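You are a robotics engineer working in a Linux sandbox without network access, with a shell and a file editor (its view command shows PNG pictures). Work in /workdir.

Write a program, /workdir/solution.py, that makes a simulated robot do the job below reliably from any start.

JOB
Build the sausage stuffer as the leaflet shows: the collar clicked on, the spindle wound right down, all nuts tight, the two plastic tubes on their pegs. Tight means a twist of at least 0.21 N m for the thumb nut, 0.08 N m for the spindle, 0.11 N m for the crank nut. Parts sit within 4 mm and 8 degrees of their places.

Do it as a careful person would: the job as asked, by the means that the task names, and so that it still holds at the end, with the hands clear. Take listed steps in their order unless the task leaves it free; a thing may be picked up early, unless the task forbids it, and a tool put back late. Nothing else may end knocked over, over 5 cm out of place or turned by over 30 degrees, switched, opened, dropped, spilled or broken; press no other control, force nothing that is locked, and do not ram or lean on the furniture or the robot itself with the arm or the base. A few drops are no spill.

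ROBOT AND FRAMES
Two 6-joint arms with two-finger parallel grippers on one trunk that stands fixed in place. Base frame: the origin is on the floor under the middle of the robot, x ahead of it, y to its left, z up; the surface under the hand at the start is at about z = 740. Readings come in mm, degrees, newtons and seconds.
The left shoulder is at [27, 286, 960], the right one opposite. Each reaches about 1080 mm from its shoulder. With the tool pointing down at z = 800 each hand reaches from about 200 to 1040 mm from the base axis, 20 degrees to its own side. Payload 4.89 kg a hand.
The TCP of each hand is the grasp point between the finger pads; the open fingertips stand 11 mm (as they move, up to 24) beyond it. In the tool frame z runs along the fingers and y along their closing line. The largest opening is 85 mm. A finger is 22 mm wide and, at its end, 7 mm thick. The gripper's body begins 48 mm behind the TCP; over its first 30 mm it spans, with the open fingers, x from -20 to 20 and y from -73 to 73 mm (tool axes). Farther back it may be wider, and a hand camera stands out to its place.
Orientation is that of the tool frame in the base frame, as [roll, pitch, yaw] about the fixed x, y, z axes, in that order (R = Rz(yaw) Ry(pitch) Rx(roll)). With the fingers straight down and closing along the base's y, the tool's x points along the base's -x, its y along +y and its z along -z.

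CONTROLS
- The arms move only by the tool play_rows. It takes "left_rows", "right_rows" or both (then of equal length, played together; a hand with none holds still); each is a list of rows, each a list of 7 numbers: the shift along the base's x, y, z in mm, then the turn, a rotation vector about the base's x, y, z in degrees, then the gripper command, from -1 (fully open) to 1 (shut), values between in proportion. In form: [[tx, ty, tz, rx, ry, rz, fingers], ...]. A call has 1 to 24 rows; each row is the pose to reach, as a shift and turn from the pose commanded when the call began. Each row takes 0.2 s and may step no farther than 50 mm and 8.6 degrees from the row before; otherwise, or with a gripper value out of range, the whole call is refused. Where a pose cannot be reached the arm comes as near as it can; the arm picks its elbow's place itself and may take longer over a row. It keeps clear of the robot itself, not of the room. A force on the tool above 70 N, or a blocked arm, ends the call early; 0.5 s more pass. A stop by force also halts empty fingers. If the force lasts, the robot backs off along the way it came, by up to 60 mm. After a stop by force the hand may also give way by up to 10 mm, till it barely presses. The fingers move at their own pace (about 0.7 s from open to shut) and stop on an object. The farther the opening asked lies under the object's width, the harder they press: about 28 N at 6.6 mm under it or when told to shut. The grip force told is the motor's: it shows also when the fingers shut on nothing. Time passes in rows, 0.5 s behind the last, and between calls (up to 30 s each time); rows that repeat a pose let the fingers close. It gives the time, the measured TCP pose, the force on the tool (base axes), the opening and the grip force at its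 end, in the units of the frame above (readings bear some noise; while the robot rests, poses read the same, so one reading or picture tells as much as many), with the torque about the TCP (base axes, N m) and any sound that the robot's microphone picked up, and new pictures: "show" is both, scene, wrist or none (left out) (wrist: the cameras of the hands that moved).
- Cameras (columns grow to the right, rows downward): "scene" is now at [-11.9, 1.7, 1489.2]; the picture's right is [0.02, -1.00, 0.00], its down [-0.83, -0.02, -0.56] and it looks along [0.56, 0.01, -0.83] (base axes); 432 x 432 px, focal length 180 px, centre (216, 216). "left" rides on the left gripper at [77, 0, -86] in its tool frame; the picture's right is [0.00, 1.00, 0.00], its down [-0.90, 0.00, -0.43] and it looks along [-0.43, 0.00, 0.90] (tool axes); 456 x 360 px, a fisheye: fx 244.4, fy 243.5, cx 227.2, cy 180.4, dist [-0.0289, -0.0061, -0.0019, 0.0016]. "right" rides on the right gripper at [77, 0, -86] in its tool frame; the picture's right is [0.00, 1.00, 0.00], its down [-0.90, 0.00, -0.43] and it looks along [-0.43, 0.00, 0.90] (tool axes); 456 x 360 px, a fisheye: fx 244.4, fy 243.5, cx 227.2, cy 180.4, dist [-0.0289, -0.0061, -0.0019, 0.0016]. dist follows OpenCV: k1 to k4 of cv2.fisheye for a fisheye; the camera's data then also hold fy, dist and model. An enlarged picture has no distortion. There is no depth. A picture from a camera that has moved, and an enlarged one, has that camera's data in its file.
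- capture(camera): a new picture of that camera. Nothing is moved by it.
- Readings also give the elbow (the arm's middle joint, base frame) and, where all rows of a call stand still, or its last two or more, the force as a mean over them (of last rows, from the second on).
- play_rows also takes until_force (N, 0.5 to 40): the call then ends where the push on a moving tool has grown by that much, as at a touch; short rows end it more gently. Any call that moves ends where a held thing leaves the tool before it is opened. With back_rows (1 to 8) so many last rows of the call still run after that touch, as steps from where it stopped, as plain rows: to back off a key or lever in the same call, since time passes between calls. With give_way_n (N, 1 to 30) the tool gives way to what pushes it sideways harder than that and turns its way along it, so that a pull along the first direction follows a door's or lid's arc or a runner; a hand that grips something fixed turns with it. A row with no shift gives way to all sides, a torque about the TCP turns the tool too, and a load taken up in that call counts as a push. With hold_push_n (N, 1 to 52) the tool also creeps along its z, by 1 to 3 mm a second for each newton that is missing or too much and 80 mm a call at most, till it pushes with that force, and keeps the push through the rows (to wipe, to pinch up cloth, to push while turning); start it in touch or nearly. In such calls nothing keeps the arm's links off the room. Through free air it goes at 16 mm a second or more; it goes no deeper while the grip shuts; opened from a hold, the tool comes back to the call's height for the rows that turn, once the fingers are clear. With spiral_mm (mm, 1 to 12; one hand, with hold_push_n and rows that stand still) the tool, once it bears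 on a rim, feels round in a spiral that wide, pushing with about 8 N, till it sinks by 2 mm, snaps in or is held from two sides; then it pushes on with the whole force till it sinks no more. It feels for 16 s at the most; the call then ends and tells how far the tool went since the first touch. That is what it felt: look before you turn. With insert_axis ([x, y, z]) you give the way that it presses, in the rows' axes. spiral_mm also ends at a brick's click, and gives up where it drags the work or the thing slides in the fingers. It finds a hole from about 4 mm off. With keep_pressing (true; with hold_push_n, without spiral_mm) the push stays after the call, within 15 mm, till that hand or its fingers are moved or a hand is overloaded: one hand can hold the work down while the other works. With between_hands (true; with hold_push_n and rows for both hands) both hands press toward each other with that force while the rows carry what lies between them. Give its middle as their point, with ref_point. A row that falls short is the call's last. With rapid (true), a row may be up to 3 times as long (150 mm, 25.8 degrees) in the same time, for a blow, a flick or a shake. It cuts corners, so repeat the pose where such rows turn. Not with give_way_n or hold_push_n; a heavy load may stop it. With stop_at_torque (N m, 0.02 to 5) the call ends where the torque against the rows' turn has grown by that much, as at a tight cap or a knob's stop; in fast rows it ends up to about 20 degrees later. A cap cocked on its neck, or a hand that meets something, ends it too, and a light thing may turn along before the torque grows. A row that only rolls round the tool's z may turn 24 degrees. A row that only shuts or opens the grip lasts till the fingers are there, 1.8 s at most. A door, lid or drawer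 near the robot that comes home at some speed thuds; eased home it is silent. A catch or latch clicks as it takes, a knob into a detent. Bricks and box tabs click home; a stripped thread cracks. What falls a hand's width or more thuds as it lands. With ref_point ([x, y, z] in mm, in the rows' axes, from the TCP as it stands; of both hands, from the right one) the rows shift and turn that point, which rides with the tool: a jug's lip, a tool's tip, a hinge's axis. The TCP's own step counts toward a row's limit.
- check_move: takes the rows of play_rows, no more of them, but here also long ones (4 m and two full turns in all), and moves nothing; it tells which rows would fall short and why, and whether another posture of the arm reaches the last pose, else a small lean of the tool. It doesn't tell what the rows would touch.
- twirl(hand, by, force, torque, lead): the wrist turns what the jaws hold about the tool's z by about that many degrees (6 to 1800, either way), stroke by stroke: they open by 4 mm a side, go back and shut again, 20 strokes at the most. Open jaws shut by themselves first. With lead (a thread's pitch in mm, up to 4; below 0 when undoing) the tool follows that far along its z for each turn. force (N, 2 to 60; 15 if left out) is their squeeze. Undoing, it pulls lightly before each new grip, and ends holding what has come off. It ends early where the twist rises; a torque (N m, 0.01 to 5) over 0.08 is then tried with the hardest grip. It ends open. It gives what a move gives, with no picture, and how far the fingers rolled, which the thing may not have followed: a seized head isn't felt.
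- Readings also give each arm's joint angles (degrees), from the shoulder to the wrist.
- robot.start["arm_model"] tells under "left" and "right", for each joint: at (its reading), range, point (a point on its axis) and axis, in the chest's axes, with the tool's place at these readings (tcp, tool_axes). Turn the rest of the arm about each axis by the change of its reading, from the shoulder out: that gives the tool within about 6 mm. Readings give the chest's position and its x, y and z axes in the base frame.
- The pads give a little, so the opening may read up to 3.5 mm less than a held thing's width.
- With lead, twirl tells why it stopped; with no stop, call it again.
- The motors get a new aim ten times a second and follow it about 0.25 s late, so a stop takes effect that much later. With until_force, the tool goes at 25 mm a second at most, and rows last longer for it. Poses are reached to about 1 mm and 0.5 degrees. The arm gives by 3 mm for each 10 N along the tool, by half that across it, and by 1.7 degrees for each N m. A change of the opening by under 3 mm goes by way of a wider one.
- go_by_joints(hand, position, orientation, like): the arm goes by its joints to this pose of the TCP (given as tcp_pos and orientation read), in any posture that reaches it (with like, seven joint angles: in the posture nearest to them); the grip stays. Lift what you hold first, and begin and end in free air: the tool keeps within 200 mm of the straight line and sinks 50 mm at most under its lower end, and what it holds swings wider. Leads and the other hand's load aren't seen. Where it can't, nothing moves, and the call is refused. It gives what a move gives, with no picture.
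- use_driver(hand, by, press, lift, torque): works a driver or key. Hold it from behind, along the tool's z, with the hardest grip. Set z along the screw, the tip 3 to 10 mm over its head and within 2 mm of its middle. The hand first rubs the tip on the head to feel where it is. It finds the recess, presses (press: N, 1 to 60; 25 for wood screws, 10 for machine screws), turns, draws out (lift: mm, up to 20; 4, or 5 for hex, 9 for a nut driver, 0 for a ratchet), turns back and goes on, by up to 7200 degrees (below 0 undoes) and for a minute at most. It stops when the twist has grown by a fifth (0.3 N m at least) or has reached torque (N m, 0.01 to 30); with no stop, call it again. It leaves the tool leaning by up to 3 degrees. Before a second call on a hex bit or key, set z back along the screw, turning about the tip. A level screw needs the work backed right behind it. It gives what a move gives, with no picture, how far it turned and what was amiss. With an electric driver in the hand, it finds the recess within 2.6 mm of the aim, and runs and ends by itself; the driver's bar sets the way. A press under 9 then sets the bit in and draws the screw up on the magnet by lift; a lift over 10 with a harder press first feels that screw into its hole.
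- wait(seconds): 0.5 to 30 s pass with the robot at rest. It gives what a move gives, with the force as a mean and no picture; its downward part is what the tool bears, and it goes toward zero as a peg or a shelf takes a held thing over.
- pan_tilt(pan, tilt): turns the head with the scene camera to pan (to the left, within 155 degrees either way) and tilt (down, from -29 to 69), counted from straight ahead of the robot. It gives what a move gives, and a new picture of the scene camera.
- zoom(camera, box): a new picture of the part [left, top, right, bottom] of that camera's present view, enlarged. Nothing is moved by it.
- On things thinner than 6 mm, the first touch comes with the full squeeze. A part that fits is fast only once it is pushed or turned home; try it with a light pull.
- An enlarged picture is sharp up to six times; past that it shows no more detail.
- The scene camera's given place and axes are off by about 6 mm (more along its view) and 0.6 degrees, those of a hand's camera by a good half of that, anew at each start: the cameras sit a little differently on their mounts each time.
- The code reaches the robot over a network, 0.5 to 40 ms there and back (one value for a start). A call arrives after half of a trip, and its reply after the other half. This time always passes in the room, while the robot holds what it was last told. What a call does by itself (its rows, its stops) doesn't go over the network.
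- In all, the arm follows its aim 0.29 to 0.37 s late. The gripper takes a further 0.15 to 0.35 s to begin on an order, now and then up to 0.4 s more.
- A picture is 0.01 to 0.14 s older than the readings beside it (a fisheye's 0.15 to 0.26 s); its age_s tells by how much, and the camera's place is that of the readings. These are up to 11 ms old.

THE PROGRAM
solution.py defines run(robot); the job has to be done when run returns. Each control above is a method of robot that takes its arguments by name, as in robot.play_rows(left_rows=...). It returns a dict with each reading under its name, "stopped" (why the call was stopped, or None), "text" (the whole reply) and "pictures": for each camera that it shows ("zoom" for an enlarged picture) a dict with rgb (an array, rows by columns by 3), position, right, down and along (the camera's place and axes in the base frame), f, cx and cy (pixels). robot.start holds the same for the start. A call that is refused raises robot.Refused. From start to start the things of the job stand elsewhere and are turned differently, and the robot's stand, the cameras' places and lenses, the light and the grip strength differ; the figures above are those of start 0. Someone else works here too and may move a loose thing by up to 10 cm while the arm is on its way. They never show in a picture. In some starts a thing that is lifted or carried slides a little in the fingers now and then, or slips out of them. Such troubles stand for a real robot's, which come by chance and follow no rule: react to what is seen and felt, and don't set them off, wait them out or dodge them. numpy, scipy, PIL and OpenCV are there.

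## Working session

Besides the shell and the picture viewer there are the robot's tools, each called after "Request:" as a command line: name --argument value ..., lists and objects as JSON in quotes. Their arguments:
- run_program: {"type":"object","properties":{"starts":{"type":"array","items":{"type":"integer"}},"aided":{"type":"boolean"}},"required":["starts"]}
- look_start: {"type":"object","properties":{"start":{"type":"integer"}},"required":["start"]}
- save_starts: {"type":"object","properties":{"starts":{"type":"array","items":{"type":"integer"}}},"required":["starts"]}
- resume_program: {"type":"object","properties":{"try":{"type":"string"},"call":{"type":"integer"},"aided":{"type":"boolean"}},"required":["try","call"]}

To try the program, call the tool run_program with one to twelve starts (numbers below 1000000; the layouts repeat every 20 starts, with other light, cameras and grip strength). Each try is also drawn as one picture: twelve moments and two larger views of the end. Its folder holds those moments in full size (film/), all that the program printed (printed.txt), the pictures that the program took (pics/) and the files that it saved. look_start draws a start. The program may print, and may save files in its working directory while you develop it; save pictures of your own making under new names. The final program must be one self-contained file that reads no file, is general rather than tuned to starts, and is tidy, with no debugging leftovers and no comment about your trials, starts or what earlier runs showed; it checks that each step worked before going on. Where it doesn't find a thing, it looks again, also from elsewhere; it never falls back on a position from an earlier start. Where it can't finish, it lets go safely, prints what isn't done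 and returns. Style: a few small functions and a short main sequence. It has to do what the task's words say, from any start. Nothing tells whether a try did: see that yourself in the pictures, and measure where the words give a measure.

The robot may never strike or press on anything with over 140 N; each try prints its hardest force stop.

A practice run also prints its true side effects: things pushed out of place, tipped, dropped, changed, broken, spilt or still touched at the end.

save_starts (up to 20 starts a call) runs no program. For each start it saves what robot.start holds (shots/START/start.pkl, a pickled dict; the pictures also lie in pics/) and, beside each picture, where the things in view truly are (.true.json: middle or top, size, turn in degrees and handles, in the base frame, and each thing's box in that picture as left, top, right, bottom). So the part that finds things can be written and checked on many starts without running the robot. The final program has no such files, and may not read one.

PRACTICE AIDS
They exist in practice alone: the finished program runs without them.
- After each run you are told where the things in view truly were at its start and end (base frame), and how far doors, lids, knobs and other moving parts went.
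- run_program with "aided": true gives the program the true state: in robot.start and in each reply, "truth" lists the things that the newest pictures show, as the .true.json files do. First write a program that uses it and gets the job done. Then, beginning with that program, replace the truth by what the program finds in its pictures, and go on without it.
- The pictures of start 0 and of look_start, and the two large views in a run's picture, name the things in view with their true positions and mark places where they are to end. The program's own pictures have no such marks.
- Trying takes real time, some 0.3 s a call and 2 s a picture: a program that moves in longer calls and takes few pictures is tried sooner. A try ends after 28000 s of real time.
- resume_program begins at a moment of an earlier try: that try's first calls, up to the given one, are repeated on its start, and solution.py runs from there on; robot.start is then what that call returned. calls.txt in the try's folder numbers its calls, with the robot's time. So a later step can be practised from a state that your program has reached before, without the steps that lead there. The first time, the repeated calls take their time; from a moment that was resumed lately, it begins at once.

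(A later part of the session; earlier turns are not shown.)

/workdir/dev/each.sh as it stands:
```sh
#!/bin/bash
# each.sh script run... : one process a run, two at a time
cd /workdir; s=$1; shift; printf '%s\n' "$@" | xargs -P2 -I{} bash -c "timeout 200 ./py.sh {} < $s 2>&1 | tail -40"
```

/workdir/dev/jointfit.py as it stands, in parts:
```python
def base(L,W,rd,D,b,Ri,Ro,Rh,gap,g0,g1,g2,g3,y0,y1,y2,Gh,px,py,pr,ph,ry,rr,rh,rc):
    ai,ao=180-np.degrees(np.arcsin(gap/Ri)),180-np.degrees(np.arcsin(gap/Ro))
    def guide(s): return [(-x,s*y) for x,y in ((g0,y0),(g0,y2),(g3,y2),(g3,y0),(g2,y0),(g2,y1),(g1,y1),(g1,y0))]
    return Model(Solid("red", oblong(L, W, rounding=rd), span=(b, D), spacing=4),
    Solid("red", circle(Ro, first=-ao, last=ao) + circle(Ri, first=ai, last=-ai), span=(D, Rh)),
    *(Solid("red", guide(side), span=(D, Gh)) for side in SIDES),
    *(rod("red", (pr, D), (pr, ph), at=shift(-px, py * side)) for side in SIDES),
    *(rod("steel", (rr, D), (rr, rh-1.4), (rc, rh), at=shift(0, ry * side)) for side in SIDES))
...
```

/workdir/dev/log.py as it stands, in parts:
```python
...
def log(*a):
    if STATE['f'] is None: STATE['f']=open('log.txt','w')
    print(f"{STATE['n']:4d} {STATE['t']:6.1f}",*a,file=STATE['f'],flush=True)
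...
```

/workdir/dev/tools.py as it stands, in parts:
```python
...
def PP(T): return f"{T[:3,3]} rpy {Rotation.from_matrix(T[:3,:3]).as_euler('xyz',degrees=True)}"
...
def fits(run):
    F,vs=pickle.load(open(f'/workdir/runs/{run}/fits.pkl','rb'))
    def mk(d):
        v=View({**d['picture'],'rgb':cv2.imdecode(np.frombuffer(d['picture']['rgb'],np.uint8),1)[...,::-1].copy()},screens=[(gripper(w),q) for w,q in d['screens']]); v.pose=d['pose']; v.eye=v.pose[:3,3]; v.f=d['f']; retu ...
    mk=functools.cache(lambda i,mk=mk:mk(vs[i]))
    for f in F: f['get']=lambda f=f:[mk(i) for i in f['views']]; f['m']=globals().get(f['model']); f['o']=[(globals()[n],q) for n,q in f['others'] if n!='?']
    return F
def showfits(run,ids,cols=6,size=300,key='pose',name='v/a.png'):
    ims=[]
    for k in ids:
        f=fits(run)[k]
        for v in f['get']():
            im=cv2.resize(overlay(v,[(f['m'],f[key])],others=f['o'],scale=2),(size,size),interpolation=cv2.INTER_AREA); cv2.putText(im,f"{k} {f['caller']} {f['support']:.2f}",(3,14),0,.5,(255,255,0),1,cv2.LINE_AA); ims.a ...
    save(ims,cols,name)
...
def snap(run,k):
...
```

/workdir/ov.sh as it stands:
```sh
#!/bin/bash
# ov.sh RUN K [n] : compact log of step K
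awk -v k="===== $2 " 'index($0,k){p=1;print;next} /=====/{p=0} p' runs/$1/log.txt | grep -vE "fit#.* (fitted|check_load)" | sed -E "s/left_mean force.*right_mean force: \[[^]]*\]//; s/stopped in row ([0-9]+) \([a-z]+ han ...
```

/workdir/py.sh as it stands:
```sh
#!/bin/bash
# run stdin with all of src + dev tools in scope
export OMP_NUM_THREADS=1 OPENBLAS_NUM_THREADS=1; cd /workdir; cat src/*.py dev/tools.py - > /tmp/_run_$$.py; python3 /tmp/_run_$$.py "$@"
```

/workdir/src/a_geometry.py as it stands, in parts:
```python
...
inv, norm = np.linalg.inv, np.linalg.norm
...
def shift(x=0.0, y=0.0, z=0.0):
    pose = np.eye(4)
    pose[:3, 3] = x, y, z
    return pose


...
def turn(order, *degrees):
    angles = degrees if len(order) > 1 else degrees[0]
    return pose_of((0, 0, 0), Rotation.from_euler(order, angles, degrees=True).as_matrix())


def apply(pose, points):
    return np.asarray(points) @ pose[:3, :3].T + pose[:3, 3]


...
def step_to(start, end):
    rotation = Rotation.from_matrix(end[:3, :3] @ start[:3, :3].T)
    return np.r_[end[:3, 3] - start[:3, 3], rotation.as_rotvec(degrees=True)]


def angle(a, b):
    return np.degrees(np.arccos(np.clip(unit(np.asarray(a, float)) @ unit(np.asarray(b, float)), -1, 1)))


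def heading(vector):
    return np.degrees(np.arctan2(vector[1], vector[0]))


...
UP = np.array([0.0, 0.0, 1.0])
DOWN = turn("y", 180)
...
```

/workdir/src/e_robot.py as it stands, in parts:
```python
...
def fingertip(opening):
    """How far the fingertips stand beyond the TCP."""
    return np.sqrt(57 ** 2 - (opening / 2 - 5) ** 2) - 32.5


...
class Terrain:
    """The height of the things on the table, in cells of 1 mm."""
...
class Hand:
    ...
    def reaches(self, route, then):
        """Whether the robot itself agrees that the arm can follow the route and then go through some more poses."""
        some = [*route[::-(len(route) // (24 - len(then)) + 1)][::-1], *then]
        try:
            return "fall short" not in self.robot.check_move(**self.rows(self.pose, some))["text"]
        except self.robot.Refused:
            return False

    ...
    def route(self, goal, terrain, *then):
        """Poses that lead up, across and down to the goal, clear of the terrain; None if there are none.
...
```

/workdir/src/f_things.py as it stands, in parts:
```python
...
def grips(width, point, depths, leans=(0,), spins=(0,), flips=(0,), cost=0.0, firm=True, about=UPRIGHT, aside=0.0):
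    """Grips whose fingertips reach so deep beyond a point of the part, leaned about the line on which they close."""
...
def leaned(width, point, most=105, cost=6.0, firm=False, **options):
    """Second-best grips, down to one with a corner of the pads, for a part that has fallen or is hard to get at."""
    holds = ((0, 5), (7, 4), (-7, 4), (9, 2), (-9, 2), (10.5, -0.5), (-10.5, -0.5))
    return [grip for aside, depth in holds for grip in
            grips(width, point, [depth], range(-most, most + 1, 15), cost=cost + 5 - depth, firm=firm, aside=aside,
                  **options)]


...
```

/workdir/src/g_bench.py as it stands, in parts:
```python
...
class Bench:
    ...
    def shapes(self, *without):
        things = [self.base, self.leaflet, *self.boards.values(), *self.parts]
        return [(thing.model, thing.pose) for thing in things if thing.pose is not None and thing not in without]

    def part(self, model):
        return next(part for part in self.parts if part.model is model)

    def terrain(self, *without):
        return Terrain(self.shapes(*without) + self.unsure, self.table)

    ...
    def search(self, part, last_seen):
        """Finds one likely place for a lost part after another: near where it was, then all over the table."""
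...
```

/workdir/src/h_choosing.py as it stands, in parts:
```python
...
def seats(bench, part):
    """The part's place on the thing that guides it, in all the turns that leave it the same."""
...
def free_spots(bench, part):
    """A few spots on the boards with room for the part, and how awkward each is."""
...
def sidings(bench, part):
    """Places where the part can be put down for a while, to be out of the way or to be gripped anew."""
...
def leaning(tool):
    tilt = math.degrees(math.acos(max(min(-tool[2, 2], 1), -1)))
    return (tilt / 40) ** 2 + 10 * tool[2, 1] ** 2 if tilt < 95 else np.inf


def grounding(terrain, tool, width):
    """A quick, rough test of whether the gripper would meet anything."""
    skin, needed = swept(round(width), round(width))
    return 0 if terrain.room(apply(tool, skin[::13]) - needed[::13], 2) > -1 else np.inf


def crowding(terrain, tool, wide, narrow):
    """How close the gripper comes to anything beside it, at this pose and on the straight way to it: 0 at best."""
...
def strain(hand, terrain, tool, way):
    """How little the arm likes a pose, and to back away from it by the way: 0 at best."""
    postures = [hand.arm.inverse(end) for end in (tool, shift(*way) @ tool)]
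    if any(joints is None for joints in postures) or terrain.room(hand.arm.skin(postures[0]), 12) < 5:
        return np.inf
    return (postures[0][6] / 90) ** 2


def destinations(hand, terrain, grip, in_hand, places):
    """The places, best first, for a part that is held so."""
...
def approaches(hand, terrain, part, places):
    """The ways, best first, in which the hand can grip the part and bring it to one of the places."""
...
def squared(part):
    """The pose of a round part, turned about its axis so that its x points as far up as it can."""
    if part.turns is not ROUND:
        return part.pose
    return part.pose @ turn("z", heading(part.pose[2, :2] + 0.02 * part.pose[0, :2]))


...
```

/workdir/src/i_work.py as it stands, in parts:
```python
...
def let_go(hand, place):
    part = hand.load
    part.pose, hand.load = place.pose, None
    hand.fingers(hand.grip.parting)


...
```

```bash
cd /workdir && grep -h "check .*fall short" runs/0{25,26,27,30,32}_*/log.txt | sed -E "s/.*\(row [0-9]+: //; s/[;(].*//" | sort | uniq -c; python3 - <<'EOF'
import sys; sys.path.insert(0,'dev'); from ed import sub
sub('e','''                return [*route, goal, goal] if self.reaches(route, then) else None
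''','''                if self.reaches(route, then):
                    return [*route, goal, goal]
                self.refused += then[:1]
                break
''')
sub('e','''        self.snapped = False

    def read''','''        self.snapped = False
        self.refused = []       # poses to which the robot would not take the tool

    def read''')
sub('h','''    return (postures[0][6] / 90) ** 2
''','''    return (postures[0][6] / 90) ** 2 + 6 * sum(norm(step_to(tool, pose)) < 14 for pose in hand.refused)
''')
sub('h','''    for k in np.argsort(costs):
        if room''','''    costs += 4 * sum(norm(spots - spot, axis=1) < 60 for spot in part.lain)
    for k in np.argsort(costs):
        if room''')
sub('f','''    tries: int = 0 ''','''    lain: tuple = ()                # the spots where it has been put down for a while
    tries: int = 0 ''')
sub('i','''    part.pose, hand.load = place.pose, None
''','''    part.pose, hand.load = place.pose, None
    if not place.final:
        part.lain += (apply(part.pose, part.model.middle),)
''')
EOF
awk 'length>120' src/*.py; grep -n "def route" -A26 src/e_robot.py
```

```text
      3 the arm would
      2 the arm would mee
      1 the arm would meet th
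      3 the arm would meet the r
      1 the arm would meet the ro
      1 the arm would meet the robo
      1 the arm would meet the robot's 
    150 the arm would meet the robot's body
219:    def route(self, goal, terrain, *then):
220-        """Poses that lead up, across and down to the goal, clear of the terrain; None if there are none.
221-
222-        The arm must also be able to go on through the poses `then`.
223-        """
224-        for height in min(self.pose[2, 3], goal[2, 3]) + np.arange(0, 400, 20):
225-            ends = [shift(z=max(height - pose[2, 3], 0)) @ pose for pose in (self.pose, goal)]
226-            if min(terrain.room(self.skin(pose), 20) for pose in ends) < 12:
227-                continue
228-            first, last = (self.arm.inverse(pose) for pose in ends)
229-            if last is None:
230-                return None
231-            first = self.joints if first is None else first
232-            postures = np.linspace(first, last, int(np.abs(last - first).max() / 1.5) + 2)
233-            across = [self.arm.forward(joints)[0] for joints in postures]
234-            if all(terrain.room(np.vstack([self.skin(pose), self.arm.skin(joints)]), 20) > 11
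235-                   and self.arm.leeway(joints) >= min(0, self.arm.leeway(first))
236-                   for pose, joints in zip(across[::2], postures[::2])):
237-                route = [*between(self.pose, ends[0]), *thinned(across), *between(ends[1], goal)]
238-                if self.reaches(route, then):
239-                    return [*route, goal, goal]
240-                self.refused += then[:1]
241-                break
242-        return None
243-
244-    def travel(self, goal, terrain):
245-        route = self.route(goal, terrain)
```

```bash
cd /workdir && python3 - <<'EOF'
import sys; sys.path.insert(0,'dev'); from ed import sub
sub('h','''norm(spots - spot, axis=1) < 60''','''norm(spots[:, :2] - spot, axis=1) < 60''')
sub('i','''(apply(part.pose, part.model.middle),)''','''(apply(part.pose, part.model.middle)[:2],)''')
EOF
./py.sh <<'EOF'
b=snap('032_start517',2); F=fits('032_start517'); part=b.parts[2]; part.pose=F[135]['pose']; hand=b.hands[1]
for r in range(4):
    t=time.time(); places=seats(b,part)+sidings(b,part); ter=b.terrain(part)
    (tool,grip),c=next(approaches(hand,ter,part,places))
    (T,place),c2=next(destinations(hand,ter,grip,inv(grip.pose),places))
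    print('cost %.1f lean %.0f'%(c,angle(tool[:3,2],-UP)),'->',place.final,'%.1f'%c2,T[:3,3],T[:3,2],place.pose[:3,3],'%.1fs'%(time.time()-t))
    if place.final: hand.refused.append(T)
    part.lain+=(apply(part.pose,part.model.middle)[:2],)
EOF
```

```text
cost 14.5 lean 30 -> True 2.4 [441.7   29.25 800.96] [ 0.87  0.03 -0.5 ] [463.84  29.9  756.3 ] 9.1s
cost 20.4 lean 30 -> True 5.0 [441.7   29.25 800.96] [ 0.87  0.03 -0.5 ] [463.84  29.9  756.3 ] 5.1s
cost 20.5 lean 30 -> True 8.4 [441.7   29.25 800.96] [ 0.87  0.03 -0.5 ] [463.84  29.9  756.3 ] 5.2s
cost 23.2 lean 1 -> False 11.6 [592.27 271.66 773.36] [ 0.  0. -1.] [537.77 271.66 748.84] 5.3s
```

```bash
cd /workdir && python3 - <<'EOF'
import sys; sys.path.insert(0,'dev'); from ed import sub
sub('i','ATTEMPTS = 14','ATTEMPTS = 20')
EOF
./py.sh <<'EOF'
b=snap('032_start517',2); F=fits('032_start517'); part=b.parts[2]; part.pose=F[135]['pose']; hand=b.hands[1]
class R:
    Refused=KeyError
    def check_move(s,**k):
        print('rows',len(k['left_rows'])); return {'text':s.text}
hand.robot=R(); hand.robot.text='fall short'
goal=shift(500,200,900)@DOWN
print(hand.route(goal,b.terrain(),shift(z=-20)@goal,goal),len(hand.refused))
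print(hand.route(goal,b.terrain()),len(hand.refused))
hand.robot.text='ok'; print(len(hand.route(goal,b.terrain(),goal)))
hand.load=part; hand.grip=part.grips[0]; hand.fingers=lambda o:None
let_go(hand,sidings(b,part)[0]); print(part.lain, [c for s,c in free_spots(b,part)])
EOF
python3 dev.py
```

```text
rows 12
None 1
rows 10
None 1
rows 11
12
(array([590.23, 215.51]),) [np.float64(1.6061686314070758), np.float64(2.2459702443746394), np.float64(6.242464119608121), np.float64(7.2789388094348455)]
1954 lines
```

Request:
run_program --starts '[520,523,528,529,530,532,533,534,538,539]'

```text
start 520: the program ran to its end; ended at 1179 s after 685 calls; force stops 0; side effects: none; picture: runs/033_start520/film.png
truly, at the start (base frame, mm): stuffer base middle [439.0, -39.0, 825.0], turned -96.0 degrees; stuffer barrel middle [532.0, 164.0, 790.0], turned -88.0 degrees; steel tube middle [343.0, 129.0, 766.0], turned -88.0 degrees; locking fork middle [453.0, 152.0, 777.0], turned -88.0 degrees; piston middle [541.0, 314.0, 794.0], turned -88.0 degrees; piston seal middle [303.0, 346.0, 757.0], turned -139.0 degrees; seal plate middle [425.0, 296.0, 765.0], turned -78.0 degrees; stuffer bridge middle [530.0, -369.0, 757.0], turned -95.0 degrees; spacer middle [560.0, -200.0, 810.0], turned -90.0 degrees; washer middle [415.0, -200.0, 757.0], turned -90.0 degrees; white tube middle [660.0, -332.0, 752.0], turned -100.0 degrees; spacer middle [560.0, -255.0, 810.0], turned -90.0 degrees; washer middle [415.0, -255.0, 757.0], turned -90.0 degrees; black tube middle [676.0, -355.0, 782.0], turned 170.0 degrees; crank middle [443.0, -352.0, 775.0], turned -117.0 degrees; stem collar middle [295.0, 246.0, 755.0], turned -55.0 degrees
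truly, at the end (base frame, mm): stuffer base middle [439.0, -39.0, 825.0], turned -96.0 degrees; stuffer barrel middle [427.0, -39.0, 798.0], turned -94.0 degrees; steel tube middle [346.0, -34.0, 773.0], turned -94.0 degrees; locking fork middle [381.0, -34.0, 785.0], turned 84.0 degrees; piston middle [440.0, -38.0, 806.0], turned -36.0 degrees; piston seal middle [440.0, -39.0, 772.0], turned 115.0 degrees; seal plate middle [440.0, -38.0, 786.0], turned 8.0 degrees; stuffer bridge middle [439.0, -39.0, 890.0], turned 84.0 degrees; spacer middle [446.0, 34.0, 818.0], turned -48.0 degrees; washer middle [448.0, 34.0, 894.0], turned -102.0 degrees; white tube middle [660.0, -332.0, 752.0], turned -100.0 degrees; spacer middle [431.0, -113.0, 818.0], turned -28.0 degrees; washer middle [417.0, -131.0, 757.0], turned -59.0 degrees; black tube middle [676.0, -355.0, 782.0], turned 170.0 degrees; crank middle [443.0, -352.0, 775.0], turned -117.0 degrees; stem collar middle [440.0, -38.0, 802.0], turned -158.0 degrees
Trouble with the washer: it has slipped out of the fingers.
Trouble with the washer: there is no room to grip it.
Trouble with the washer: there is no room to grip it.
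Trouble with the washer: there is no room to grip it.
Trouble with the washer: there is no room to grip it.
Trouble with the washer: there is no room to grip it.
Trouble with the washer: there is no room to grip it.
Trouble with the washer: there is no room to grip it.
Trouble with the washer: there is no room to grip it.
Trouble with the washer: there is no room to grip it.
Trouble with the washer: there is no room to grip it.
Trouble with the washer: there is no room to grip it.
Trouble with the washer: there is no room to grip it.
Trouble with the washer: there is no room to grip it.
Trouble with the washer: there is no room to grip it.
Trouble with the washer: there is no room to grip it.
Trouble with the washer: there is no room to grip it.
Trouble with the washer: there is no room to grip it.
Trouble with the washer: there is no room to grip it.
Trouble with the washer: there is no room to grip it.
Not done: washer, thumb nut, thumb nut, spindle, crank, crank nut, white tube, black tube
t 1179 cpu 175 rss 298

start 523: the program ran to its end; ended at 1889 s after 728 calls; force stops 0; side effects: none; picture: runs/033_start523/film.png
truly, at the start (base frame, mm): stuffer base middle [680.0, -180.0, 825.0], turned -90.0 degrees; stuffer barrel middle [716.0, 19.0, 790.0], turned -95.0 degrees; steel tube middle [524.0, 4.0, 766.0], turned -95.0 degrees; locking fork middle [636.0, 15.0, 777.0], turned -95.0 degrees; piston middle [741.0, 167.0, 794.0], turned -95.0 degrees; piston seal middle [511.0, -161.0, 744.0], turned -107.0 degrees; seal plate middle [637.0, 175.0, 765.0], turned -95.0 degrees; stuffer bridge middle [685.0, -420.0, 765.0], turned -90.0 degrees; spacer middle [760.0, -350.0, 810.0], turned -90.0 degrees; washer middle [615.0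, -350.0, 757.0], turned -90.0 degrees; white tube middle [792.0, -490.0, 790.0], turned -94.0 degrees; spacer middle [760.0, -405.0, 810.0], turned -90.0 degrees; washer middle [615.0, -405.0, 757.0], turned -90.0 degrees; black tube middle [702.0, -672.0, 782.0], turned 54.0 degrees; crank middle [538.0, -356.0, 771.0], turned -84.0 degrees; stem collar middle [583.0, 61.0, 755.0], turned 88.0 degrees
truly, at the end (base frame, mm): stuffer base middle [680.0, -180.0, 825.0], turned -90.0 degrees; stuffer barrel middle [668.0, -180.0, 798.0], turned -88.0 degrees; steel tube middle [586.0, -183.0, 773.0], turned -88.0 degrees; locking fork middle [622.0, -181.0, 785.0], turned -90.0 degrees; piston middle [681.0, -181.0, 806.0], turned 162.0 degrees; piston seal middle [680.0, -181.0, 772.0], turned -83.0 degrees; seal plate middle [681.0, -181.0, 786.0], turned -94.0 degrees; stuffer bridge middle [680.0, -180.0, 890.0], turned 90.0 degrees; spacer middle [679.0, -105.0, 818.0], turned -157.0 degrees; washer middle [680.0, -105.0, 894.0], turned -80.0 degrees; white tube middle [612.0, -106.0, 798.0], turned -95.0 degrees; spacer middle [680.0, -253.0, 818.0], turned -113.0 degrees; washer middle [680.0, -254.0, 894.0], turned -87.0 degrees; black tube middle [611.0, -253.0, 798.0], turned 66.0 degrees; crank middle [676.0, -207.0, 952.0], turned -99.0 degrees; stem collar middle [681.0, -181.0, 802.0], turned 108.0 degrees
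t 1889 cpu 167 rss 255

start 528: the program ran to its end; ended at 1912 s after 775 calls; force stops 0; side effects: none; picture: runs/033_start528/film.png
truly, at the start (base frame, mm): stuffer base middle [530.0, 20.0, 825.0], turned -90.0 degrees; stuffer barrel middle [340.0, 12.0, 782.0], turned -44.0 degrees; steel tube middle [392.0, 206.0, 766.0], turned -91.0 degrees; locking fork middle [503.0, 224.0, 777.0], turned -91.0 degrees; piston middle [597.0, 383.0, 794.0], turned -91.0 degrees; piston seal middle [355.0, 367.0, 756.0], turned -170.0 degrees; seal plate middle [493.0, 384.0, 765.0], turned -91.0 degrees; stuffer bridge middle [539.0, -187.0, 765.0], turned -103.0 degrees; spacer middle [610.0, -150.0, 810.0], turned -90.0 degrees; washer middle [465.0, -150.0, 757.0], turned -90.0 degrees; white tube middle [610.0, -290.0, 790.0], turned -90.0 degrees; spacer middle [610.0, -205.0, 810.0], turned -90.0 degrees; washer middle [465.0, -205.0, 757.0], turned -90.0 degrees; black tube middle [654.0, -476.0, 782.0], turned -2.0 degrees; crank middle [305.0, -371.0, 768.0], turned 68.0 degrees; stem collar middle [474.0, 286.0, 755.0], turned 76.0 degrees
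truly, at the end (base frame, mm): stuffer base middle [530.0, 20.0, 825.0], turned -90.0 degrees; stuffer barrel middle [517.0, 20.0, 798.0], turned -88.0 degrees; steel tube middle [436.0, 18.0, 773.0], turned -85.0 degrees; locking fork middle [472.0, 19.0, 785.0], turned -90.0 degrees; piston middle [529.0, 20.0, 806.0], turned 180.0 degrees; piston seal middle [529.0, 20.0, 772.0], turned -163.0 degrees; seal plate middle [529.0, 19.0, 786.0], turned 111.0 degrees; stuffer bridge middle [530.0, 20.0, 890.0], turned -90.0 degrees; spacer middle [530.0, 94.0, 818.0], turned -68.0 degrees; washer middle [530.0, 94.0, 894.0], turned -102.0 degrees; white tube middle [462.0, 93.0, 798.0], turned -175.0 degrees; spacer middle [530.0, -54.0, 818.0], turned -80.0 degrees; washer middle [530.0, -54.0, 894.0], turned -92.0 degrees; black tube middle [463.0, -53.0, 798.0], turned 114.0 degrees; crank middle [509.0, 1.0, 951.0], turned -138.0 degrees; stem collar middle [529.0, 20.0, 802.0], turned 51.0 degrees
Trouble with the steel tube: it has been moved.
t 1912 cpu 189 rss 287

start 529: the program ran to its end; ended at 1905 s after 764 calls; force stops 0; side effects: none; picture: runs/033_start529/film.png
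truly, at the start (base frame, mm): stuffer base middle [560.0, -17.0, 825.0], turned -94.0 degrees; stuffer barrel middle [626.0, 179.0, 790.0], turned -88.0 degrees; steel tube middle [438.0, 141.0, 766.0], turned -88.0 degrees; locking fork middle [548.0, 165.0, 777.0], turned -88.0 degrees; piston middle [633.0, 329.0, 794.0], turned -88.0 degrees; piston seal middle [404.0, 415.0, 749.0], turned 128.0 degrees; seal plate middle [523.0, 341.0, 764.0], turned 8.0 degrees; stuffer bridge middle [584.0, -232.0, 765.0], turned 95.0 degrees; spacer middle [660.0, -200.0, 810.0], turned -90.0 degrees; washer middle [515.0, -200.0, 757.0], turned -90.0 degrees; white tube middle [628.0, -412.0, 790.0], turned -164.0 degrees; spacer middle [660.0, -255.0, 810.0], turned -90.0 degrees; washer middle [515.0, -255.0, 757.0], turned -90.0 degrees; black tube middle [724.0, -495.0, 751.0], turned 39.0 degrees; crank middle [759.0, -342.0, 763.0], turned 109.0 degrees; stem collar middle [391.0, 238.0, 755.0], turned -75.0 degrees
truly, at the end (base frame, mm): stuffer base middle [561.0, -17.0, 825.0], turned -94.0 degrees; stuffer barrel middle [548.0, -16.0, 798.0], turned -94.0 degrees; steel tube middle [467.0, -10.0, 773.0], turned -95.0 degrees; locking fork middle [503.0, -14.0, 785.0], turned -94.0 degrees; piston middle [561.0, -18.0, 806.0], turned -14.0 degrees; piston seal middle [562.0, -17.0, 772.0], turned -23.0 degrees; seal plate middle [561.0, -18.0, 786.0], turned -134.0 degrees; stuffer bridge middle [560.0, -18.0, 890.0], turned 86.0 degrees; spacer middle [565.0, 56.0, 818.0], turned -47.0 degrees; washer middle [566.0, 56.0, 894.0], turned -101.0 degrees; white tube middle [498.0, 60.0, 798.0], turned 150.0 degrees; spacer middle [555.0, -92.0, 818.0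], turned 63.0 degrees; washer middle [556.0, -92.0, 894.0], turned -103.0 degrees; black tube middle [488.0, -85.0, 798.0], turned -127.0 degrees; crank middle [572.0, -42.0, 951.0], turned -65.0 degrees; stem collar middle [561.0, -18.0, 802.0], turned -85.0 degrees
Trouble with the crank nut: it has swung in the fingers.
t 1905 cpu 173 rss 265

start 530: the program ran to its end; ended at 1845 s after 707 calls; force stops 0; side effects: none; picture: runs/033_start530/film.png
truly, at the start (base frame, mm): stuffer base middle [554.0, -96.0, 825.0], turned -92.0 degrees; stuffer barrel middle [634.0, 120.0, 790.0], turned -90.0 degrees; steel tube middle [444.0, 90.0, 766.0], turned -90.0 degrees; locking fork middle [555.0, 110.0, 777.0], turned -90.0 degrees; piston middle [647.0, 270.0, 794.0], turned -90.0 degrees; piston seal middle [391.0, 355.0, 749.0], turned -154.0 degrees; seal plate middle [543.0, 270.0, 765.0], turned -90.0 degrees; stuffer bridge middle [585.0, -320.0, 765.0], turned -90.0 degrees; spacer middle [660.0, -250.0, 810.0], turned -90.0 degrees; washer middle [515.0, -250.0, 757.0], turned -90.0 degrees; white tube middle [672.0, -359.0, 790.0], turned -139.0 degrees; spacer middle [660.0, -305.0, 810.0], turned -90.0 degrees; washer middle [515.0, -305.0, 757.0], turned -90.0 degrees; black tube middle [673.0, -556.0, 751.0], turned -4.0 degrees; crank middle [478.0, -477.0, 771.0], turned 170.0 degrees; stem collar middle [346.0, 147.0, 747.0], turned -173.0 degrees
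truly, at the end (base frame, mm): stuffer base middle [554.0, -96.0, 825.0], turned -92.0 degrees; stuffer barrel middle [542.0, -95.0, 798.0], turned -91.0 degrees; steel tube middle [461.0, -93.0, 773.0], turned -91.0 degrees; locking fork middle [497.0, -94.0, 785.0], turned -92.0 degrees; piston middle [555.0, -95.0, 806.0], turned 165.0 degrees; piston seal middle [555.0, -95.0, 772.0], turned 157.0 degrees; seal plate middle [555.0, -95.0, 786.0], turned -130.0 degrees; stuffer bridge middle [554.0, -96.0, 890.0], turned 88.0 degrees; spacer middle [556.0, -22.0, 818.0], turned -114.0 degrees; washer middle [557.0, -21.0, 894.0], turned -111.0 degrees; white tube middle [489.0, -20.0, 798.0], turned -141.0 degrees; spacer middle [551.0, -170.0, 818.0], turned -115.0 degrees; washer middle [551.0, -169.0, 894.0], turned -92.0 degrees; black tube middle [484.0, -167.0, 798.0], turned -130.0 degrees; crank middle [535.0, -116.0, 951.0], turned -134.0 degrees; stem collar middle [555.0, -95.0, 802.0], turned 129.0 degrees
t 1845 cpu 200 rss 265

start 532: the program ran to its end; ended at 1829 s after 749 calls; force stops 0; side effects: none; picture: runs/033_start532/film.png
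truly, at the start (base frame, mm): stuffer base middle [483.0, -76.0, 825.0], turned 84.0 degrees; stuffer barrel middle [621.0, 115.0, 790.0], turned -93.0 degrees; steel tube middle [430.0, 94.0, 766.0], turned -93.0 degrees; locking fork middle [542.0, 109.0, 777.0], turned -93.0 degrees; piston middle [641.0, 265.0, 794.0], turned -93.0 degrees; piston seal middle [372.0, 285.0, 755.0], turned -66.0 degrees; seal plate middle [527.0, 281.0, 765.0], turned -58.0 degrees; stuffer bridge middle [597.0, -294.0, 765.0], turned 93.0 degrees; spacer middle [660.0, -250.0, 810.0], turned -90.0 degrees; washer middle [515.0, -250.0, 757.0], turned -90.0 degrees; white tube middle [767.0, -387.0, 752.0], turned 98.0 degrees; spacer middle [660.0, -305.0, 810.0], turned -90.0 degrees; washer middle [515.0, -305.0, 757.0], turned -90.0 degrees; black tube middle [629.0, -465.0, 790.0], turned 10.0 degrees; crank middle [729.0, -515.0, 763.0], turned -55.0 degrees; stem collar middle [401.0, 196.0, 755.0], turned -82.0 degrees
truly, at the end (base frame, mm): stuffer base middle [483.0, -76.0, 825.0], turned 84.0 degrees; stuffer barrel middle [495.0, -78.0, 798.0], turned 84.0 degrees; steel tube middle [576.0, -87.0, 773.0], turned 84.0 degrees; locking fork middle [540.0, -84.0, 785.0], turned -96.0 degrees; piston middle [482.0, -75.0, 806.0], turned -143.0 degrees; piston seal middle [482.0, -76.0, 772.0], turned 175.0 degrees; seal plate middle [481.0, -76.0, 786.0], turned -106.0 degrees; stuffer bridge middle [483.0, -76.0, 890.0], turned -96.0 degrees; spacer middle [475.0, -150.0, 818.0], turned -176.0 degrees; washer middle [475.0, -150.0, 894.0], turned -112.0 degrees; white tube middle [543.0, -157.0, 798.0], turned 137.0 degrees; spacer middle [492.0, -3.0, 818.0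], turned -87.0 degrees; washer middle [492.0, -3.0, 894.0], turned -86.0 degrees; black tube middle [559.0, -11.0, 798.0], turned -144.0 degrees; crank middle [485.0, -49.0, 951.0], turned 85.0 degrees; stem collar middle [482.0, -75.0, 802.0], turned -95.0 degrees
Trouble with the crank nut: it has swung in the fingers.
t 1829 cpu 193 rss 265

start 533: the program ran to its end; ended at 1980 s after 814 calls; force stops 0; side effects: none; picture: runs/033_start533/film.png
truly, at the start (base frame, mm): stuffer base middle [500.0, -34.0, 825.0], turned -90.0 degrees; stuffer barrel middle [561.0, 154.0, 790.0], turned -94.0 degrees; steel tube middle [370.0, 136.0, 766.0], turned -94.0 degrees; locking fork middle [481.0, 149.0, 777.0], turned -94.0 degrees; piston middle [583.0, 303.0, 794.0], turned -94.0 degrees; piston seal middle [332.0, 343.0, 755.0], turned 33.0 degrees; seal plate middle [466.0, 403.0, 754.0], turned 38.0 degrees; stuffer bridge middle [535.0, -270.0, 765.0], turned -90.0 degrees; spacer middle [610.0, -200.0, 810.0], turned -90.0 degrees; washer middle [465.0, -200.0, 757.0], turned -90.0 degrees; white tube middle [601.0, -314.0, 790.0], turned -171.0 degrees; spacer middle [610.0, -255.0, 810.0], turned -90.0 degrees; washer middle [465.0, -255.0, 757.0], turned -90.0 degrees; black tube middle [511.0, -511.0, 751.0], turned -172.0 degrees; crank middle [673.0, -415.0, 763.0], turned 68.0 degrees; stem collar middle [421.0, 199.0, 755.0], turned -45.0 degrees
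truly, at the end (base frame, mm): stuffer base middle [500.0, -34.0, 825.0], turned -90.0 degrees; stuffer barrel middle [487.0, -35.0, 798.0], turned -91.0 degrees; steel tube middle [406.0, -34.0, 773.0], turned -91.0 degrees; locking fork middle [442.0, -34.0, 785.0], turned -90.0 degrees; piston middle [499.0, -36.0, 806.0], turned -150.0 degrees; piston seal middle [500.0, -36.0, 772.0], turned -93.0 degrees; seal plate middle [500.0, -36.0, 786.0], turned -96.0 degrees; stuffer bridge middle [500.0, -34.0, 890.0], turned -90.0 degrees; spacer middle [500.0, 40.0, 818.0], turned -23.0 degrees; washer middle [500.0, 40.0, 894.0], turned -71.0 degrees; white tube middle [433.0, 39.0, 798.0], turned -137.0 degrees; spacer middle [500.0, -108.0, 818.0], turned -68.0 degrees; washer middle [499.0, -108.0, 894.0], turned -95.0 degrees; black tube middle [432.0, -107.0, 798.0], turned 54.0 degrees; crank middle [512.0, -59.0, 951.0], turned -66.0 degrees; stem collar middle [499.0, -36.0, 802.0], turned -63.0 degrees
t 1980 cpu 213 rss 268

start 534: the program ran to its end; ended at 1874 s after 757 calls; force stops 0; side effects: none; picture: runs/033_start534/film.png
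truly, at the start (base frame, mm): stuffer base middle [566.0, -163.0, 825.0], turned -92.0 degrees; stuffer barrel middle [634.0, 20.0, 790.0], turned -90.0 degrees; steel tube middle [444.0, -10.0, 766.0], turned -90.0 degrees; locking fork middle [555.0, 10.0, 777.0], turned -90.0 degrees; piston middle [647.0, 170.0, 794.0], turned -90.0 degrees; piston seal middle [373.0, 228.0, 753.0], turned -50.0 degrees; seal plate middle [502.0, 200.0, 765.0], turned -10.0 degrees; stuffer bridge middle [564.0, -378.0, 765.0], turned 120.0 degrees; spacer middle [660.0, -350.0, 810.0], turned -90.0 degrees; washer middle [515.0, -350.0, 757.0], turned -90.0 degrees; white tube middle [670.0, -527.0, 790.0], turned -104.0 degrees; spacer middle [660.0, -405.0, 810.0], turned -90.0 degrees; washer middle [515.0, -405.0, 757.0], turned -90.0 degrees; black tube middle [703.0, -613.0, 782.0], turned 76.0 degrees; crank middle [517.0, -592.0, 759.0], turned 10.0 degrees; stem collar middle [523.0, 58.0, 755.0], turned 28.0 degrees
truly, at the end (base frame, mm): stuffer base middle [566.0, -163.0, 825.0], turned -91.0 degrees; stuffer barrel middle [553.0, -163.0, 798.0], turned -92.0 degrees; steel tube middle [472.0, -160.0, 773.0], turned -92.0 degrees; locking fork middle [508.0, -162.0, 785.0], turned -91.0 degrees; piston middle [567.0, -165.0, 806.0], turned 179.0 degrees; piston seal middle [566.0, -164.0, 772.0], turned 15.0 degrees; seal plate middle [567.0, -165.0, 786.0], turned -29.0 degrees; stuffer bridge middle [566.0, -162.0, 890.0], turned -92.0 degrees; spacer middle [567.0, -89.0, 818.0], turned -43.0 degrees; washer middle [568.0, -89.0, 894.0], turned -98.0 degrees; white tube middle [501.0, -88.0, 798.0], turned -138.0 degrees; spacer middle [564.0, -236.0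, 818.0], turned -63.0 degrees; washer middle [564.0, -237.0, 894.0], turned -104.0 degrees; black tube middle [497.0, -234.0, 798.0], turned 59.0 degrees; crank middle [568.0, -190.0, 951.0], turned -86.0 degrees; stem collar middle [567.0, -165.0, 802.0], turned 41.0 degrees
Trouble with the crank: it has swung in the fingers.
t 1874 cpu 197 rss 301

start 538: the program ran to its end; ended at 2033 s after 785 calls; force stops 0; side effects: none; picture: runs/033_start538/film.png
truly, at the start (base frame, mm): stuffer base middle [670.0, -138.0, 825.0], turned -89.0 degrees; stuffer barrel middle [718.0, 66.0, 790.0], turned -91.0 degrees; steel tube middle [528.0, 40.0, 766.0], turned -91.0 degrees; locking fork middle [639.0, 58.0, 777.0], turned -91.0 degrees; piston middle [734.0, 216.0, 794.0], turned -91.0 degrees; piston seal middle [491.0, 243.0, 756.0], turned 16.0 degrees; seal plate middle [628.0, 295.0, 755.0], turned -12.0 degrees; stuffer bridge middle [676.0, -370.0, 765.0], turned -89.0 degrees; spacer middle [749.0, -298.0, 810.0], turned -89.0 degrees; washer middle [604.0, -301.0, 757.0], turned -89.0 degrees; white tube middle [752.0, -403.0, 790.0], turned -164.0 degrees; spacer middle [750.0, -353.0, 810.0], turned -89.0 degrees; washer middle [605.0, -356.0, 757.0], turned -89.0 degrees; black tube middle [762.0, -609.0, 751.0], turned 22.0 degrees; crank middle [600.0, -399.0, 760.0], turned -20.0 degrees; stem collar middle [510.0, 145.0, 755.0], turned 62.0 degrees
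truly, at the end (base frame, mm): stuffer base middle [670.0, -138.0, 825.0], turned -89.0 degrees; stuffer barrel middle [657.0, -137.0, 798.0], turned -89.0 degrees; steel tube middle [576.0, -139.0, 773.0], turned -89.0 degrees; locking fork middle [612.0, -139.0, 785.0], turned 91.0 degrees; piston middle [669.0, -137.0, 806.0], turned -176.0 degrees; piston seal middle [669.0, -137.0, 772.0], turned -9.0 degrees; seal plate middle [669.0, -136.0, 786.0], turned -132.0 degrees; stuffer bridge middle [670.0, -138.0, 890.0], turned 91.0 degrees; spacer middle [669.0, -64.0, 818.0], turned -113.0 degrees; washer middle [669.0, -63.0, 894.0], turned -88.0 degrees; white tube middle [602.0, -65.0, 798.0], turned 170.0 degrees; spacer middle [671.0, -211.0, 818.0], turned -22.0 degrees; washer middle [672.0, -212.0, 894.0], turned -52.0 degrees; black tube middle [603.0, -211.0, 798.0], turned 156.0 degrees; crank middle [676.0, -164.0, 951.0], turned -78.0 degrees; stem collar middle [669.0, -137.0, 802.0], turned 16.0 degrees
Trouble with the piston: it has been moved.
t 2034 cpu 208 rss 297

start 539: the program ran to its end; ended at 1955 s after 818 calls; force stops 0; side effects: none; picture: runs/033_start539/film.png
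truly, at the start (base frame, mm): stuffer base middle [463.0, -80.0, 825.0], turned -90.0 degrees; stuffer barrel middle [534.0, 120.0, 790.0], turned -90.0 degrees; steel tube middle [344.0, 90.0, 766.0], turned -90.0 degrees; locking fork middle [455.0, 110.0, 777.0], turned -90.0 degrees; piston middle [547.0, 270.0, 794.0], turned -90.0 degrees; piston seal middle [294.0, -8.0, 744.0], turned -65.0 degrees; seal plate middle [302.0, 189.0, 757.0], turned -78.0 degrees; stuffer bridge middle [528.0, -549.0, 749.0], turned -22.0 degrees; spacer middle [560.0, -250.0, 810.0], turned -90.0 degrees; washer middle [415.0, -250.0, 757.0], turned -90.0 degrees; white tube middle [560.0, -390.0, 790.0], turned -90.0 degrees; spacer middle [560.0, -305.0, 810.0], turned -90.0 degrees; washer middle [415.0, -305.0, 757.0], turned -90.0 degrees; black tube middle [560.0, -460.0, 790.0], turned -90.0 degrees; crank middle [621.0, -353.0, 763.0], turned -108.0 degrees; stem collar middle [463.0, 202.0, 755.0], turned 22.0 degrees
truly, at the end (base frame, mm): stuffer base middle [463.0, -80.0, 825.0], turned -90.0 degrees; stuffer barrel middle [451.0, -80.0, 798.0], turned -89.0 degrees; steel tube middle [369.0, -81.0, 773.0], turned -89.0 degrees; locking fork middle [405.0, -80.0, 785.0], turned -90.0 degrees; piston middle [464.0, -79.0, 806.0], turned 136.0 degrees; piston seal middle [463.0, -79.0, 772.0], turned -45.0 degrees; seal plate middle [464.0, -80.0, 786.0], turned 147.0 degrees; stuffer bridge middle [463.0, -79.0, 890.0], turned 90.0 degrees; spacer middle [463.0, -6.0, 818.0], turned -90.0 degrees; washer middle [463.0, -6.0, 894.0], turned -97.0 degrees; white tube middle [396.0, -7.0, 798.0], turned -141.0 degrees; spacer middle [463.0, -153.0, 818.0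], turned -69.0 degrees; washer middle [462.0, -153.0, 894.0], turned -103.0 degrees; black tube middle [395.0, -153.0, 798.0], turned -62.0 degrees; crank middle [458.0, -106.0, 951.0], turned -102.0 degrees; stem collar middle [464.0, -79.0, 802.0], turned 13.0 degrees
Trouble with the barrel: it has slipped out of the fingers.
Trouble with the steel tube: it has slipped out of the fingers.
Trouble with the spindle: it has slipped out of the fingers.
t 1955 cpu 199 rss 303
```

```bash
cd /workdir; G="^ *[0-9]+ [0-9.]+ (> (loc|take|set|hov|feed|screw)|grip|place|fed|TROUBLE|SEARCH|done|NOT|check)|fit#.*take|thud" W=190 ./ov.sh 033_start520 11 1,30; ./py.sh <<'EOF'
F=fits('033_start520')
ks=[k for k,f in enumerate(F) if f['caller']=='measure' and f['model']=='WASHER']
for k in ks[-8:]: print(k,PP(F[k]['pose']),round(F[k]['support'],2))
showfits('033_start520',[ks[-3],ks[-7]],4,350)
EOF
```

```text
 470 811.5 > locate washer
 476 820.6 > take washer
 478 824.6 grip cost 2.0 lean 1 open 35 back 35 room 5 right
 479 824.6 fit#382 take WASHER sup 0.81 moved [-0.2 -0. -0. 0. 0. 0. ] at [415. -255. 756.7] tilt 1.4
 479 824.6 fit#383 take WASHER sup 0.62 moved [-0.4 0. -0.4 -0.3 5.1 1.4] at [414.8 -255. 756.4] tilt 4.4
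 481 829.2 > hover
 484 832.9 10r [16.1 141. 163.7 1. -4. -9.5] r -> [435.9 -160.2 943.2] F [0.3 -0.7 0.5] w 11.4 0.0 STOP the held thing left the tool; the commanded pose is now the measured one heard: thud s
 484 832.9 TROUBLE hover it has slipped out of the fingers
 486 835.8 > locate washer
 495 846.1 SEARCH washer [435. -160.5 749.6] 130 -> [417.4 -130.5 757.6] tilt 4
 501 855.1 > take washer
 503 860.5 TROUBLE approach there is no room to grip it
 505 863.7 > locate washer
 511 872.4 > take washer
 513 877.6 TROUBLE approach there is no room to grip it
 515 881.0 > locate washer
 521 890.3 > take washer
 523 895.8 TROUBLE approach there is no room to grip it
 525 899.2 > locate washer
 531 909.2 > take washer
 533 914.6 TROUBLE approach there is no room to grip it
 535 917.9 > locate washer
 541 927.1 > take washer
 543 932.1 TROUBLE approach there is no room to grip it
 545 935.0 > locate washer
 551 944.0 > take washer
 553 949.4 TROUBLE approach there is no room to grip it
 555 952.3 > locate washer
 561 962.2 > take washer
 563 967.8 TROUBLE approach there is no room to grip it
453 [ 417.51 -130.23  755.95] rpy [ 0.17  0.22 -9.31] 0.63
454 [ 417.51 -130.23  755.95] rpy [ 0.2   0.2  -9.29] 0.63
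455 [ 417.58 -129.14  753.63] rpy [ 8.77 -2.12 -9.41] 0.39
456 [ 417.79 -130.59  757.71] rpy [ 3.    4.65 -9.26] 0.4
457 [ 417.31 -130.76  756.16] rpy [-0.38  0.28 13.05] 0.82
458 [ 417.31 -130.76  756.16] rpy [-0.38  0.27 13.  ] 0.82
459 [ 417.9  -130.86  754.67] rpy [ 3.28 -8.57 13.23] 0.47
460 [ 417.5  -131.01  757.94] rpy [-8.17 -4.42 11.45] 0.39
```

View /workdir/v/a.png

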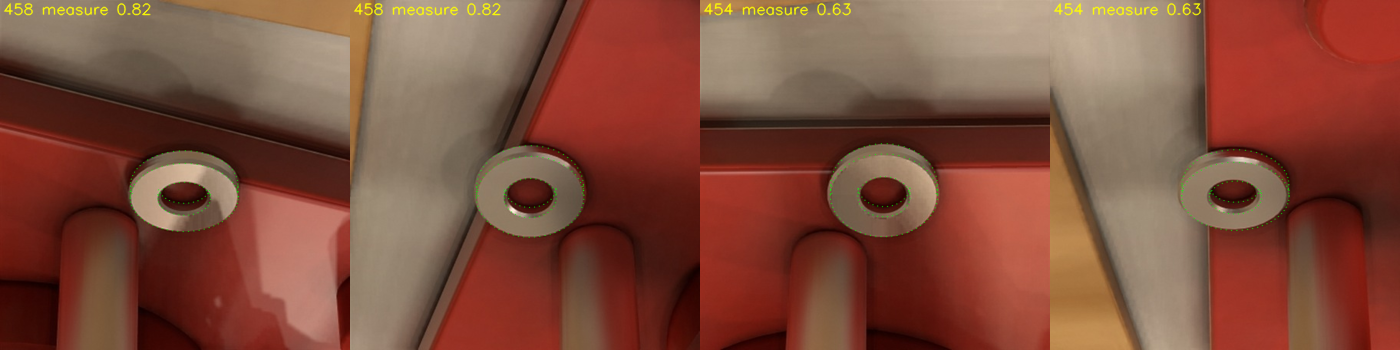

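```bash
cd /workdir && cat > dev/t_why.py <<'EOF'
b=snap('033_start520',11); F=fits('033_start520'); part=b.parts[11]; part.pose=F[458]['pose']; hand=b.hands[-1]
part.pose=squared(part); ter=b.terrain(part)
print('in base frame',apply(inv(b.base.pose),part.pose[:3,3]))
def count(gs,ter):
    out=[]
    for a in part.turns:
        for g in gs:
            T=part.pose@turn('z',a)@g.pose
            if leaning(T)<np.inf and grounding(ter,T,g.opening)==0 and (c:=crowding(ter,T,g.opening,g.width))<np.inf:
                out.append((round(c,1),round(angle(T[:3,2],-UP)),round(heading(-T[:3,2])),g.opening,np.round(apply(inv(T),part.pose[:3,3]+1.5*UP)-(0,0,fingertip(21)),1).tolist(),round(strain(hand,ter,T,60*UP),1)))
    return sorted(out)
print(count(part.grips,ter)[:5])
more=leaned(21,(0,0,1.5),90,cost=8)
print('more leans',count(more,ter)[:8])
print('no bridge',count(more,b.terrain(part,b.parts[9]))[:8])
EOF
timeout 500 ./py.sh < dev/t_why.py
```

```text
in base frame [-12.52 -93.18  16.57]
[]
more leans []
no bridge [(np.float64(2.6), 60, -129, 28, [-10.5, 0.0, 0.5], inf), (np.float64(2.6), 60, -129, 35, [-10.5, 0.0, 0.5], inf), (np.float64(4.2), 30, -129, 28, [10.5, -0.0, 0.5], np.float64(0.2)), (np.float64(4.2), 30, -129, 35, [10.5, -0.0, 0.5], np.float64(0.2)), (np.float64(4.2), 45, -129, 28, [-10.5, 0.0, 0.5], np.float64(2.5)), (np.float64(4.2), 45, -129, 28, [10.5, -0.0, 0.5], np.float64(0.2)), (np.float64(4.2), 45, -129, 35, [-10.5, 0.0, 0.5], np.float64(2.5)), (np.float64(4.2), 45, -129, 35, [10.5, -0.0, 0.5], np.float64(0.2))]
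```

```bash
cd /workdir && cat > dev/slips.py <<'EOF'
import re,glob,pickle,numpy as np
n=0
for f in sorted(glob.glob('runs/0[23]*/log.txt')):
    L=open(f).read().split('\n'); 
    if not any('===== 12' in l or '===== 11' in l for l in L): continue
    n+=1
    try: base=list(pickle.load(open(f[:-7]+'snaps.pkl','rb')).values())[0]['state']['poses'][0]
    except Exception: continue
    step=''
    for i,l in enumerate(L):
        if '=====' in l: step=l.split('=====')[1].strip()
        if 'TROUBLE' in l and 'slipped' in l:
            m=re.search(r'-> \[\s*(\S+)\s+(\S+)\s+([\d.]+)',L[i-1]); p=np.array([float(x) for x in m.groups()])
            s=next((re.search(r'-> \[\s*(\S+)\s+(\S+)\s+([\d.]+)',x) for x in L[i:i+80] if 'SEARCH' in x),None)
            q=np.array([float(x) for x in s.groups()]) if s else p*np.nan
            loc=lambda p:np.round((np.linalg.inv(base)@np.r_[p,1])[:3])
            print(f[5:-8],step,'at',loc(p),'found',loc(q))
print(n)
EOF
python3 dev/slips.py
```

```text
022_start15 15 crank at [ -1.  -2. 233.] found [nan nan nan]
022_start2 3 piston at [103. 345. 129.] found [102. 344.   9.]
025_start207 15 crank at [ 175. -328.   57.] found [ 174. -325.   23.]
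025_start212 0 barrel at [ -89. -216.  280.] found [ -80. -252.   51.]
025_start213 1 steel tube at [-131.   36.  115.] found [-129.  118.   12.]
025_start213 9 bridge at [  38. -198.  215.] found [  42. -232.   26.]
026_start213 18 black tube at [  67. -420.  117.] found [  16. -477.   42.]
027_start301 12 thumb nut at [-22. -17. 217.] found [-109. -156.   16.]
027_start301 14 spindle at [ -21. -397.  125.] found [ -21. -397.   58.]
027_start301 18 black tube at [ -12. -163.  284.] found [  26. -244.   50.]
027_start303 9 bridge at [   5. -240.   72.] found [   7. -239.   26.]
027_start303 18 black tube at [ -34. -136.  274.] found [  40. -191.   20.]
027_start305 12 thumb nut at [ -1.  59. 237.] found [-52. -21.  31.]
027_start306 3 piston at [ 91. 318. 289.] found [ 92. 334.  54.]
027_start306 12 thumb nut at [ -65. -222.  177.] found [-153. -292.   15.]
027_start318 5 seal plate at [-33. 434. 229.] found [-33. 435.  16.]
027_start318 14 spindle at [   1. -350.  125.] found [   0. -350.   58.]
030_start428 1 steel tube at [-148.  186.   74.] found [-136.  185.   28.]
030_start434 9 bridge at [   2. -216.   72.] found [   3. -215.   26.]
032_start502 5 seal plate at [  4. 336. 220.] found [ -2. 348.  26.]
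032_start502 13 thumb nut at [  22. -110.  207.] found [  63. -241.   15.]
032_start505 5 seal plate at [ 26. 134. 223.] found [ 27. 209.  27.]
032_start505 16 crank nut at [-122. -168.   78.] found [-124. -169.   17.]
032_start506 0 barrel at [ 47. 118. 279.] found [ 49. 140.  50.]
032_start506 8 spacer at [ -1. -74. 331.] found [ 108. -143.    0.]
032_start507 4 seal at [-19. 244. 254.] found [-19. 195.  20.]
032_start517 2 fork at [-57.   4. 255.] found [-46. 120.  14.]
032_start517 9 bridge at [   7. -227.   71.] found [   6. -227.   26.]
033_start520 11 washer at [   9. -121.  204.] found [-12. -93.  18.]
033_start539 0 barrel at [ 50. 157. 280.] found [ 52. 168.  53.]
033_start539 1 steel tube at [-128.  170.   73.] found [-119.  169.   26.]
033_start539 14 spindle at [ -55. -408.  125.] found [ -55. -408.   58.]
62
```

```bash
cd /workdir && cat > dev/t_deck.py <<'EOF'
K=int(sys.argv[1]); b=snap('033_start530',K); part=b.parts[K]
class Cave(Terrain):
    def __init__(s,shapes,table):
        super().__init__(shapes,table)
        class M: pass
        low=[]
        for m,p in shapes:
            q=apply(p,m.skin); o=M(); o.skin=q[q[:,2]<table+135]; low.append((o,np.eye(4)))
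        s.floor=Terrain(low,table)
    def room(s,pts,margin):
        lo=pts[:,2]<s.table+125
        return min(s.floor.room(pts[lo],margin) if lo.any() else 999,super().room(pts[~lo],margin) if (~lo).any() else 999)
ter=b.terrain(part); cave=Cave(b.shapes(part),b.table); rng=np.random.default_rng(1)
def feasible(t,gs):
    for a in part.turns:
        tw=part.pose@turn('z',a)
        for g in gs:
            T=tw@g.pose
            if leaning(T)<np.inf and grounding(t,T,g.opening)==0 and crowding(t,T,g.opening,g.width)<np.inf and any(strain(h,t,T,60*UP)<np.inf for h in b.hands.values()): return 1
    return 0
gs=[g for g in part.grips if g.opening-g.width<8]
res=[];t0=time.time()
while len(res)<70 and time.time()-t0<170:
    x,y=rng.uniform(-112,112),rng.uniform(-118,118); on=abs(x)<90 and abs(y)<96
    part.pose=b.base.pose@shift(x,y,16 if on else 0)
    if cave.floor.room(apply(part.pose,part.model.skin),1)<-0.6: continue
    f=feasible(ter,gs); c=f or feasible(cave,gs)
    res.append((round(x),round(y),on,f,c))
print(part.name,len(res),'deck',sum(r[2] for r in res),'none',sum(not r[3] for r in res),'none even in cave',sum(not r[4] for r in res))
print([(r[0],r[1],'cave' if r[4] else 'NO') for r in res if not r[3]])
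EOF
timeout 550 dev/each.sh dev/t_deck.py 11 13 16
```

```text
thumb nut 70 deck 58 none 5 none even in cave 1
[(28, 65, 'NO'), (-31, 62, 'cave'), (-34, 60, 'cave'), (28, 71, 'cave'), (-32, -67, 'cave')]
washer 70 deck 50 none 19 none even in cave 15
[(-38, 68, 'cave'), (-3, 113, 'NO'), (28, 65, 'NO'), (32, 83, 'cave'), (41, 68, 'cave'), (36, -60, 'NO'), (19, 80, 'NO'), (-46, 63, 'cave'), (-25, 112, 'NO'), (58, -33, 'NO'), (-31, 62, 'NO'), (-80, 51, 'NO'), (54, 36, 'NO'), (-77, -27, 'NO'), (57, -38, 'NO'), (-82, -27, 'NO'), (-34, 60, 'NO'), (27, -59, 'NO'), (-97, -106, 'NO')]
crank nut 70 deck 53 none 7 none even in cave 1
[(28, 65, 'NO'), (-31, 62, 'cave'), (-82, -27, 'cave'), (-34, 60, 'cave'), (-51, -50, 'cave'), (-89, -25, 'cave'), (28, 71, 'cave')]
```

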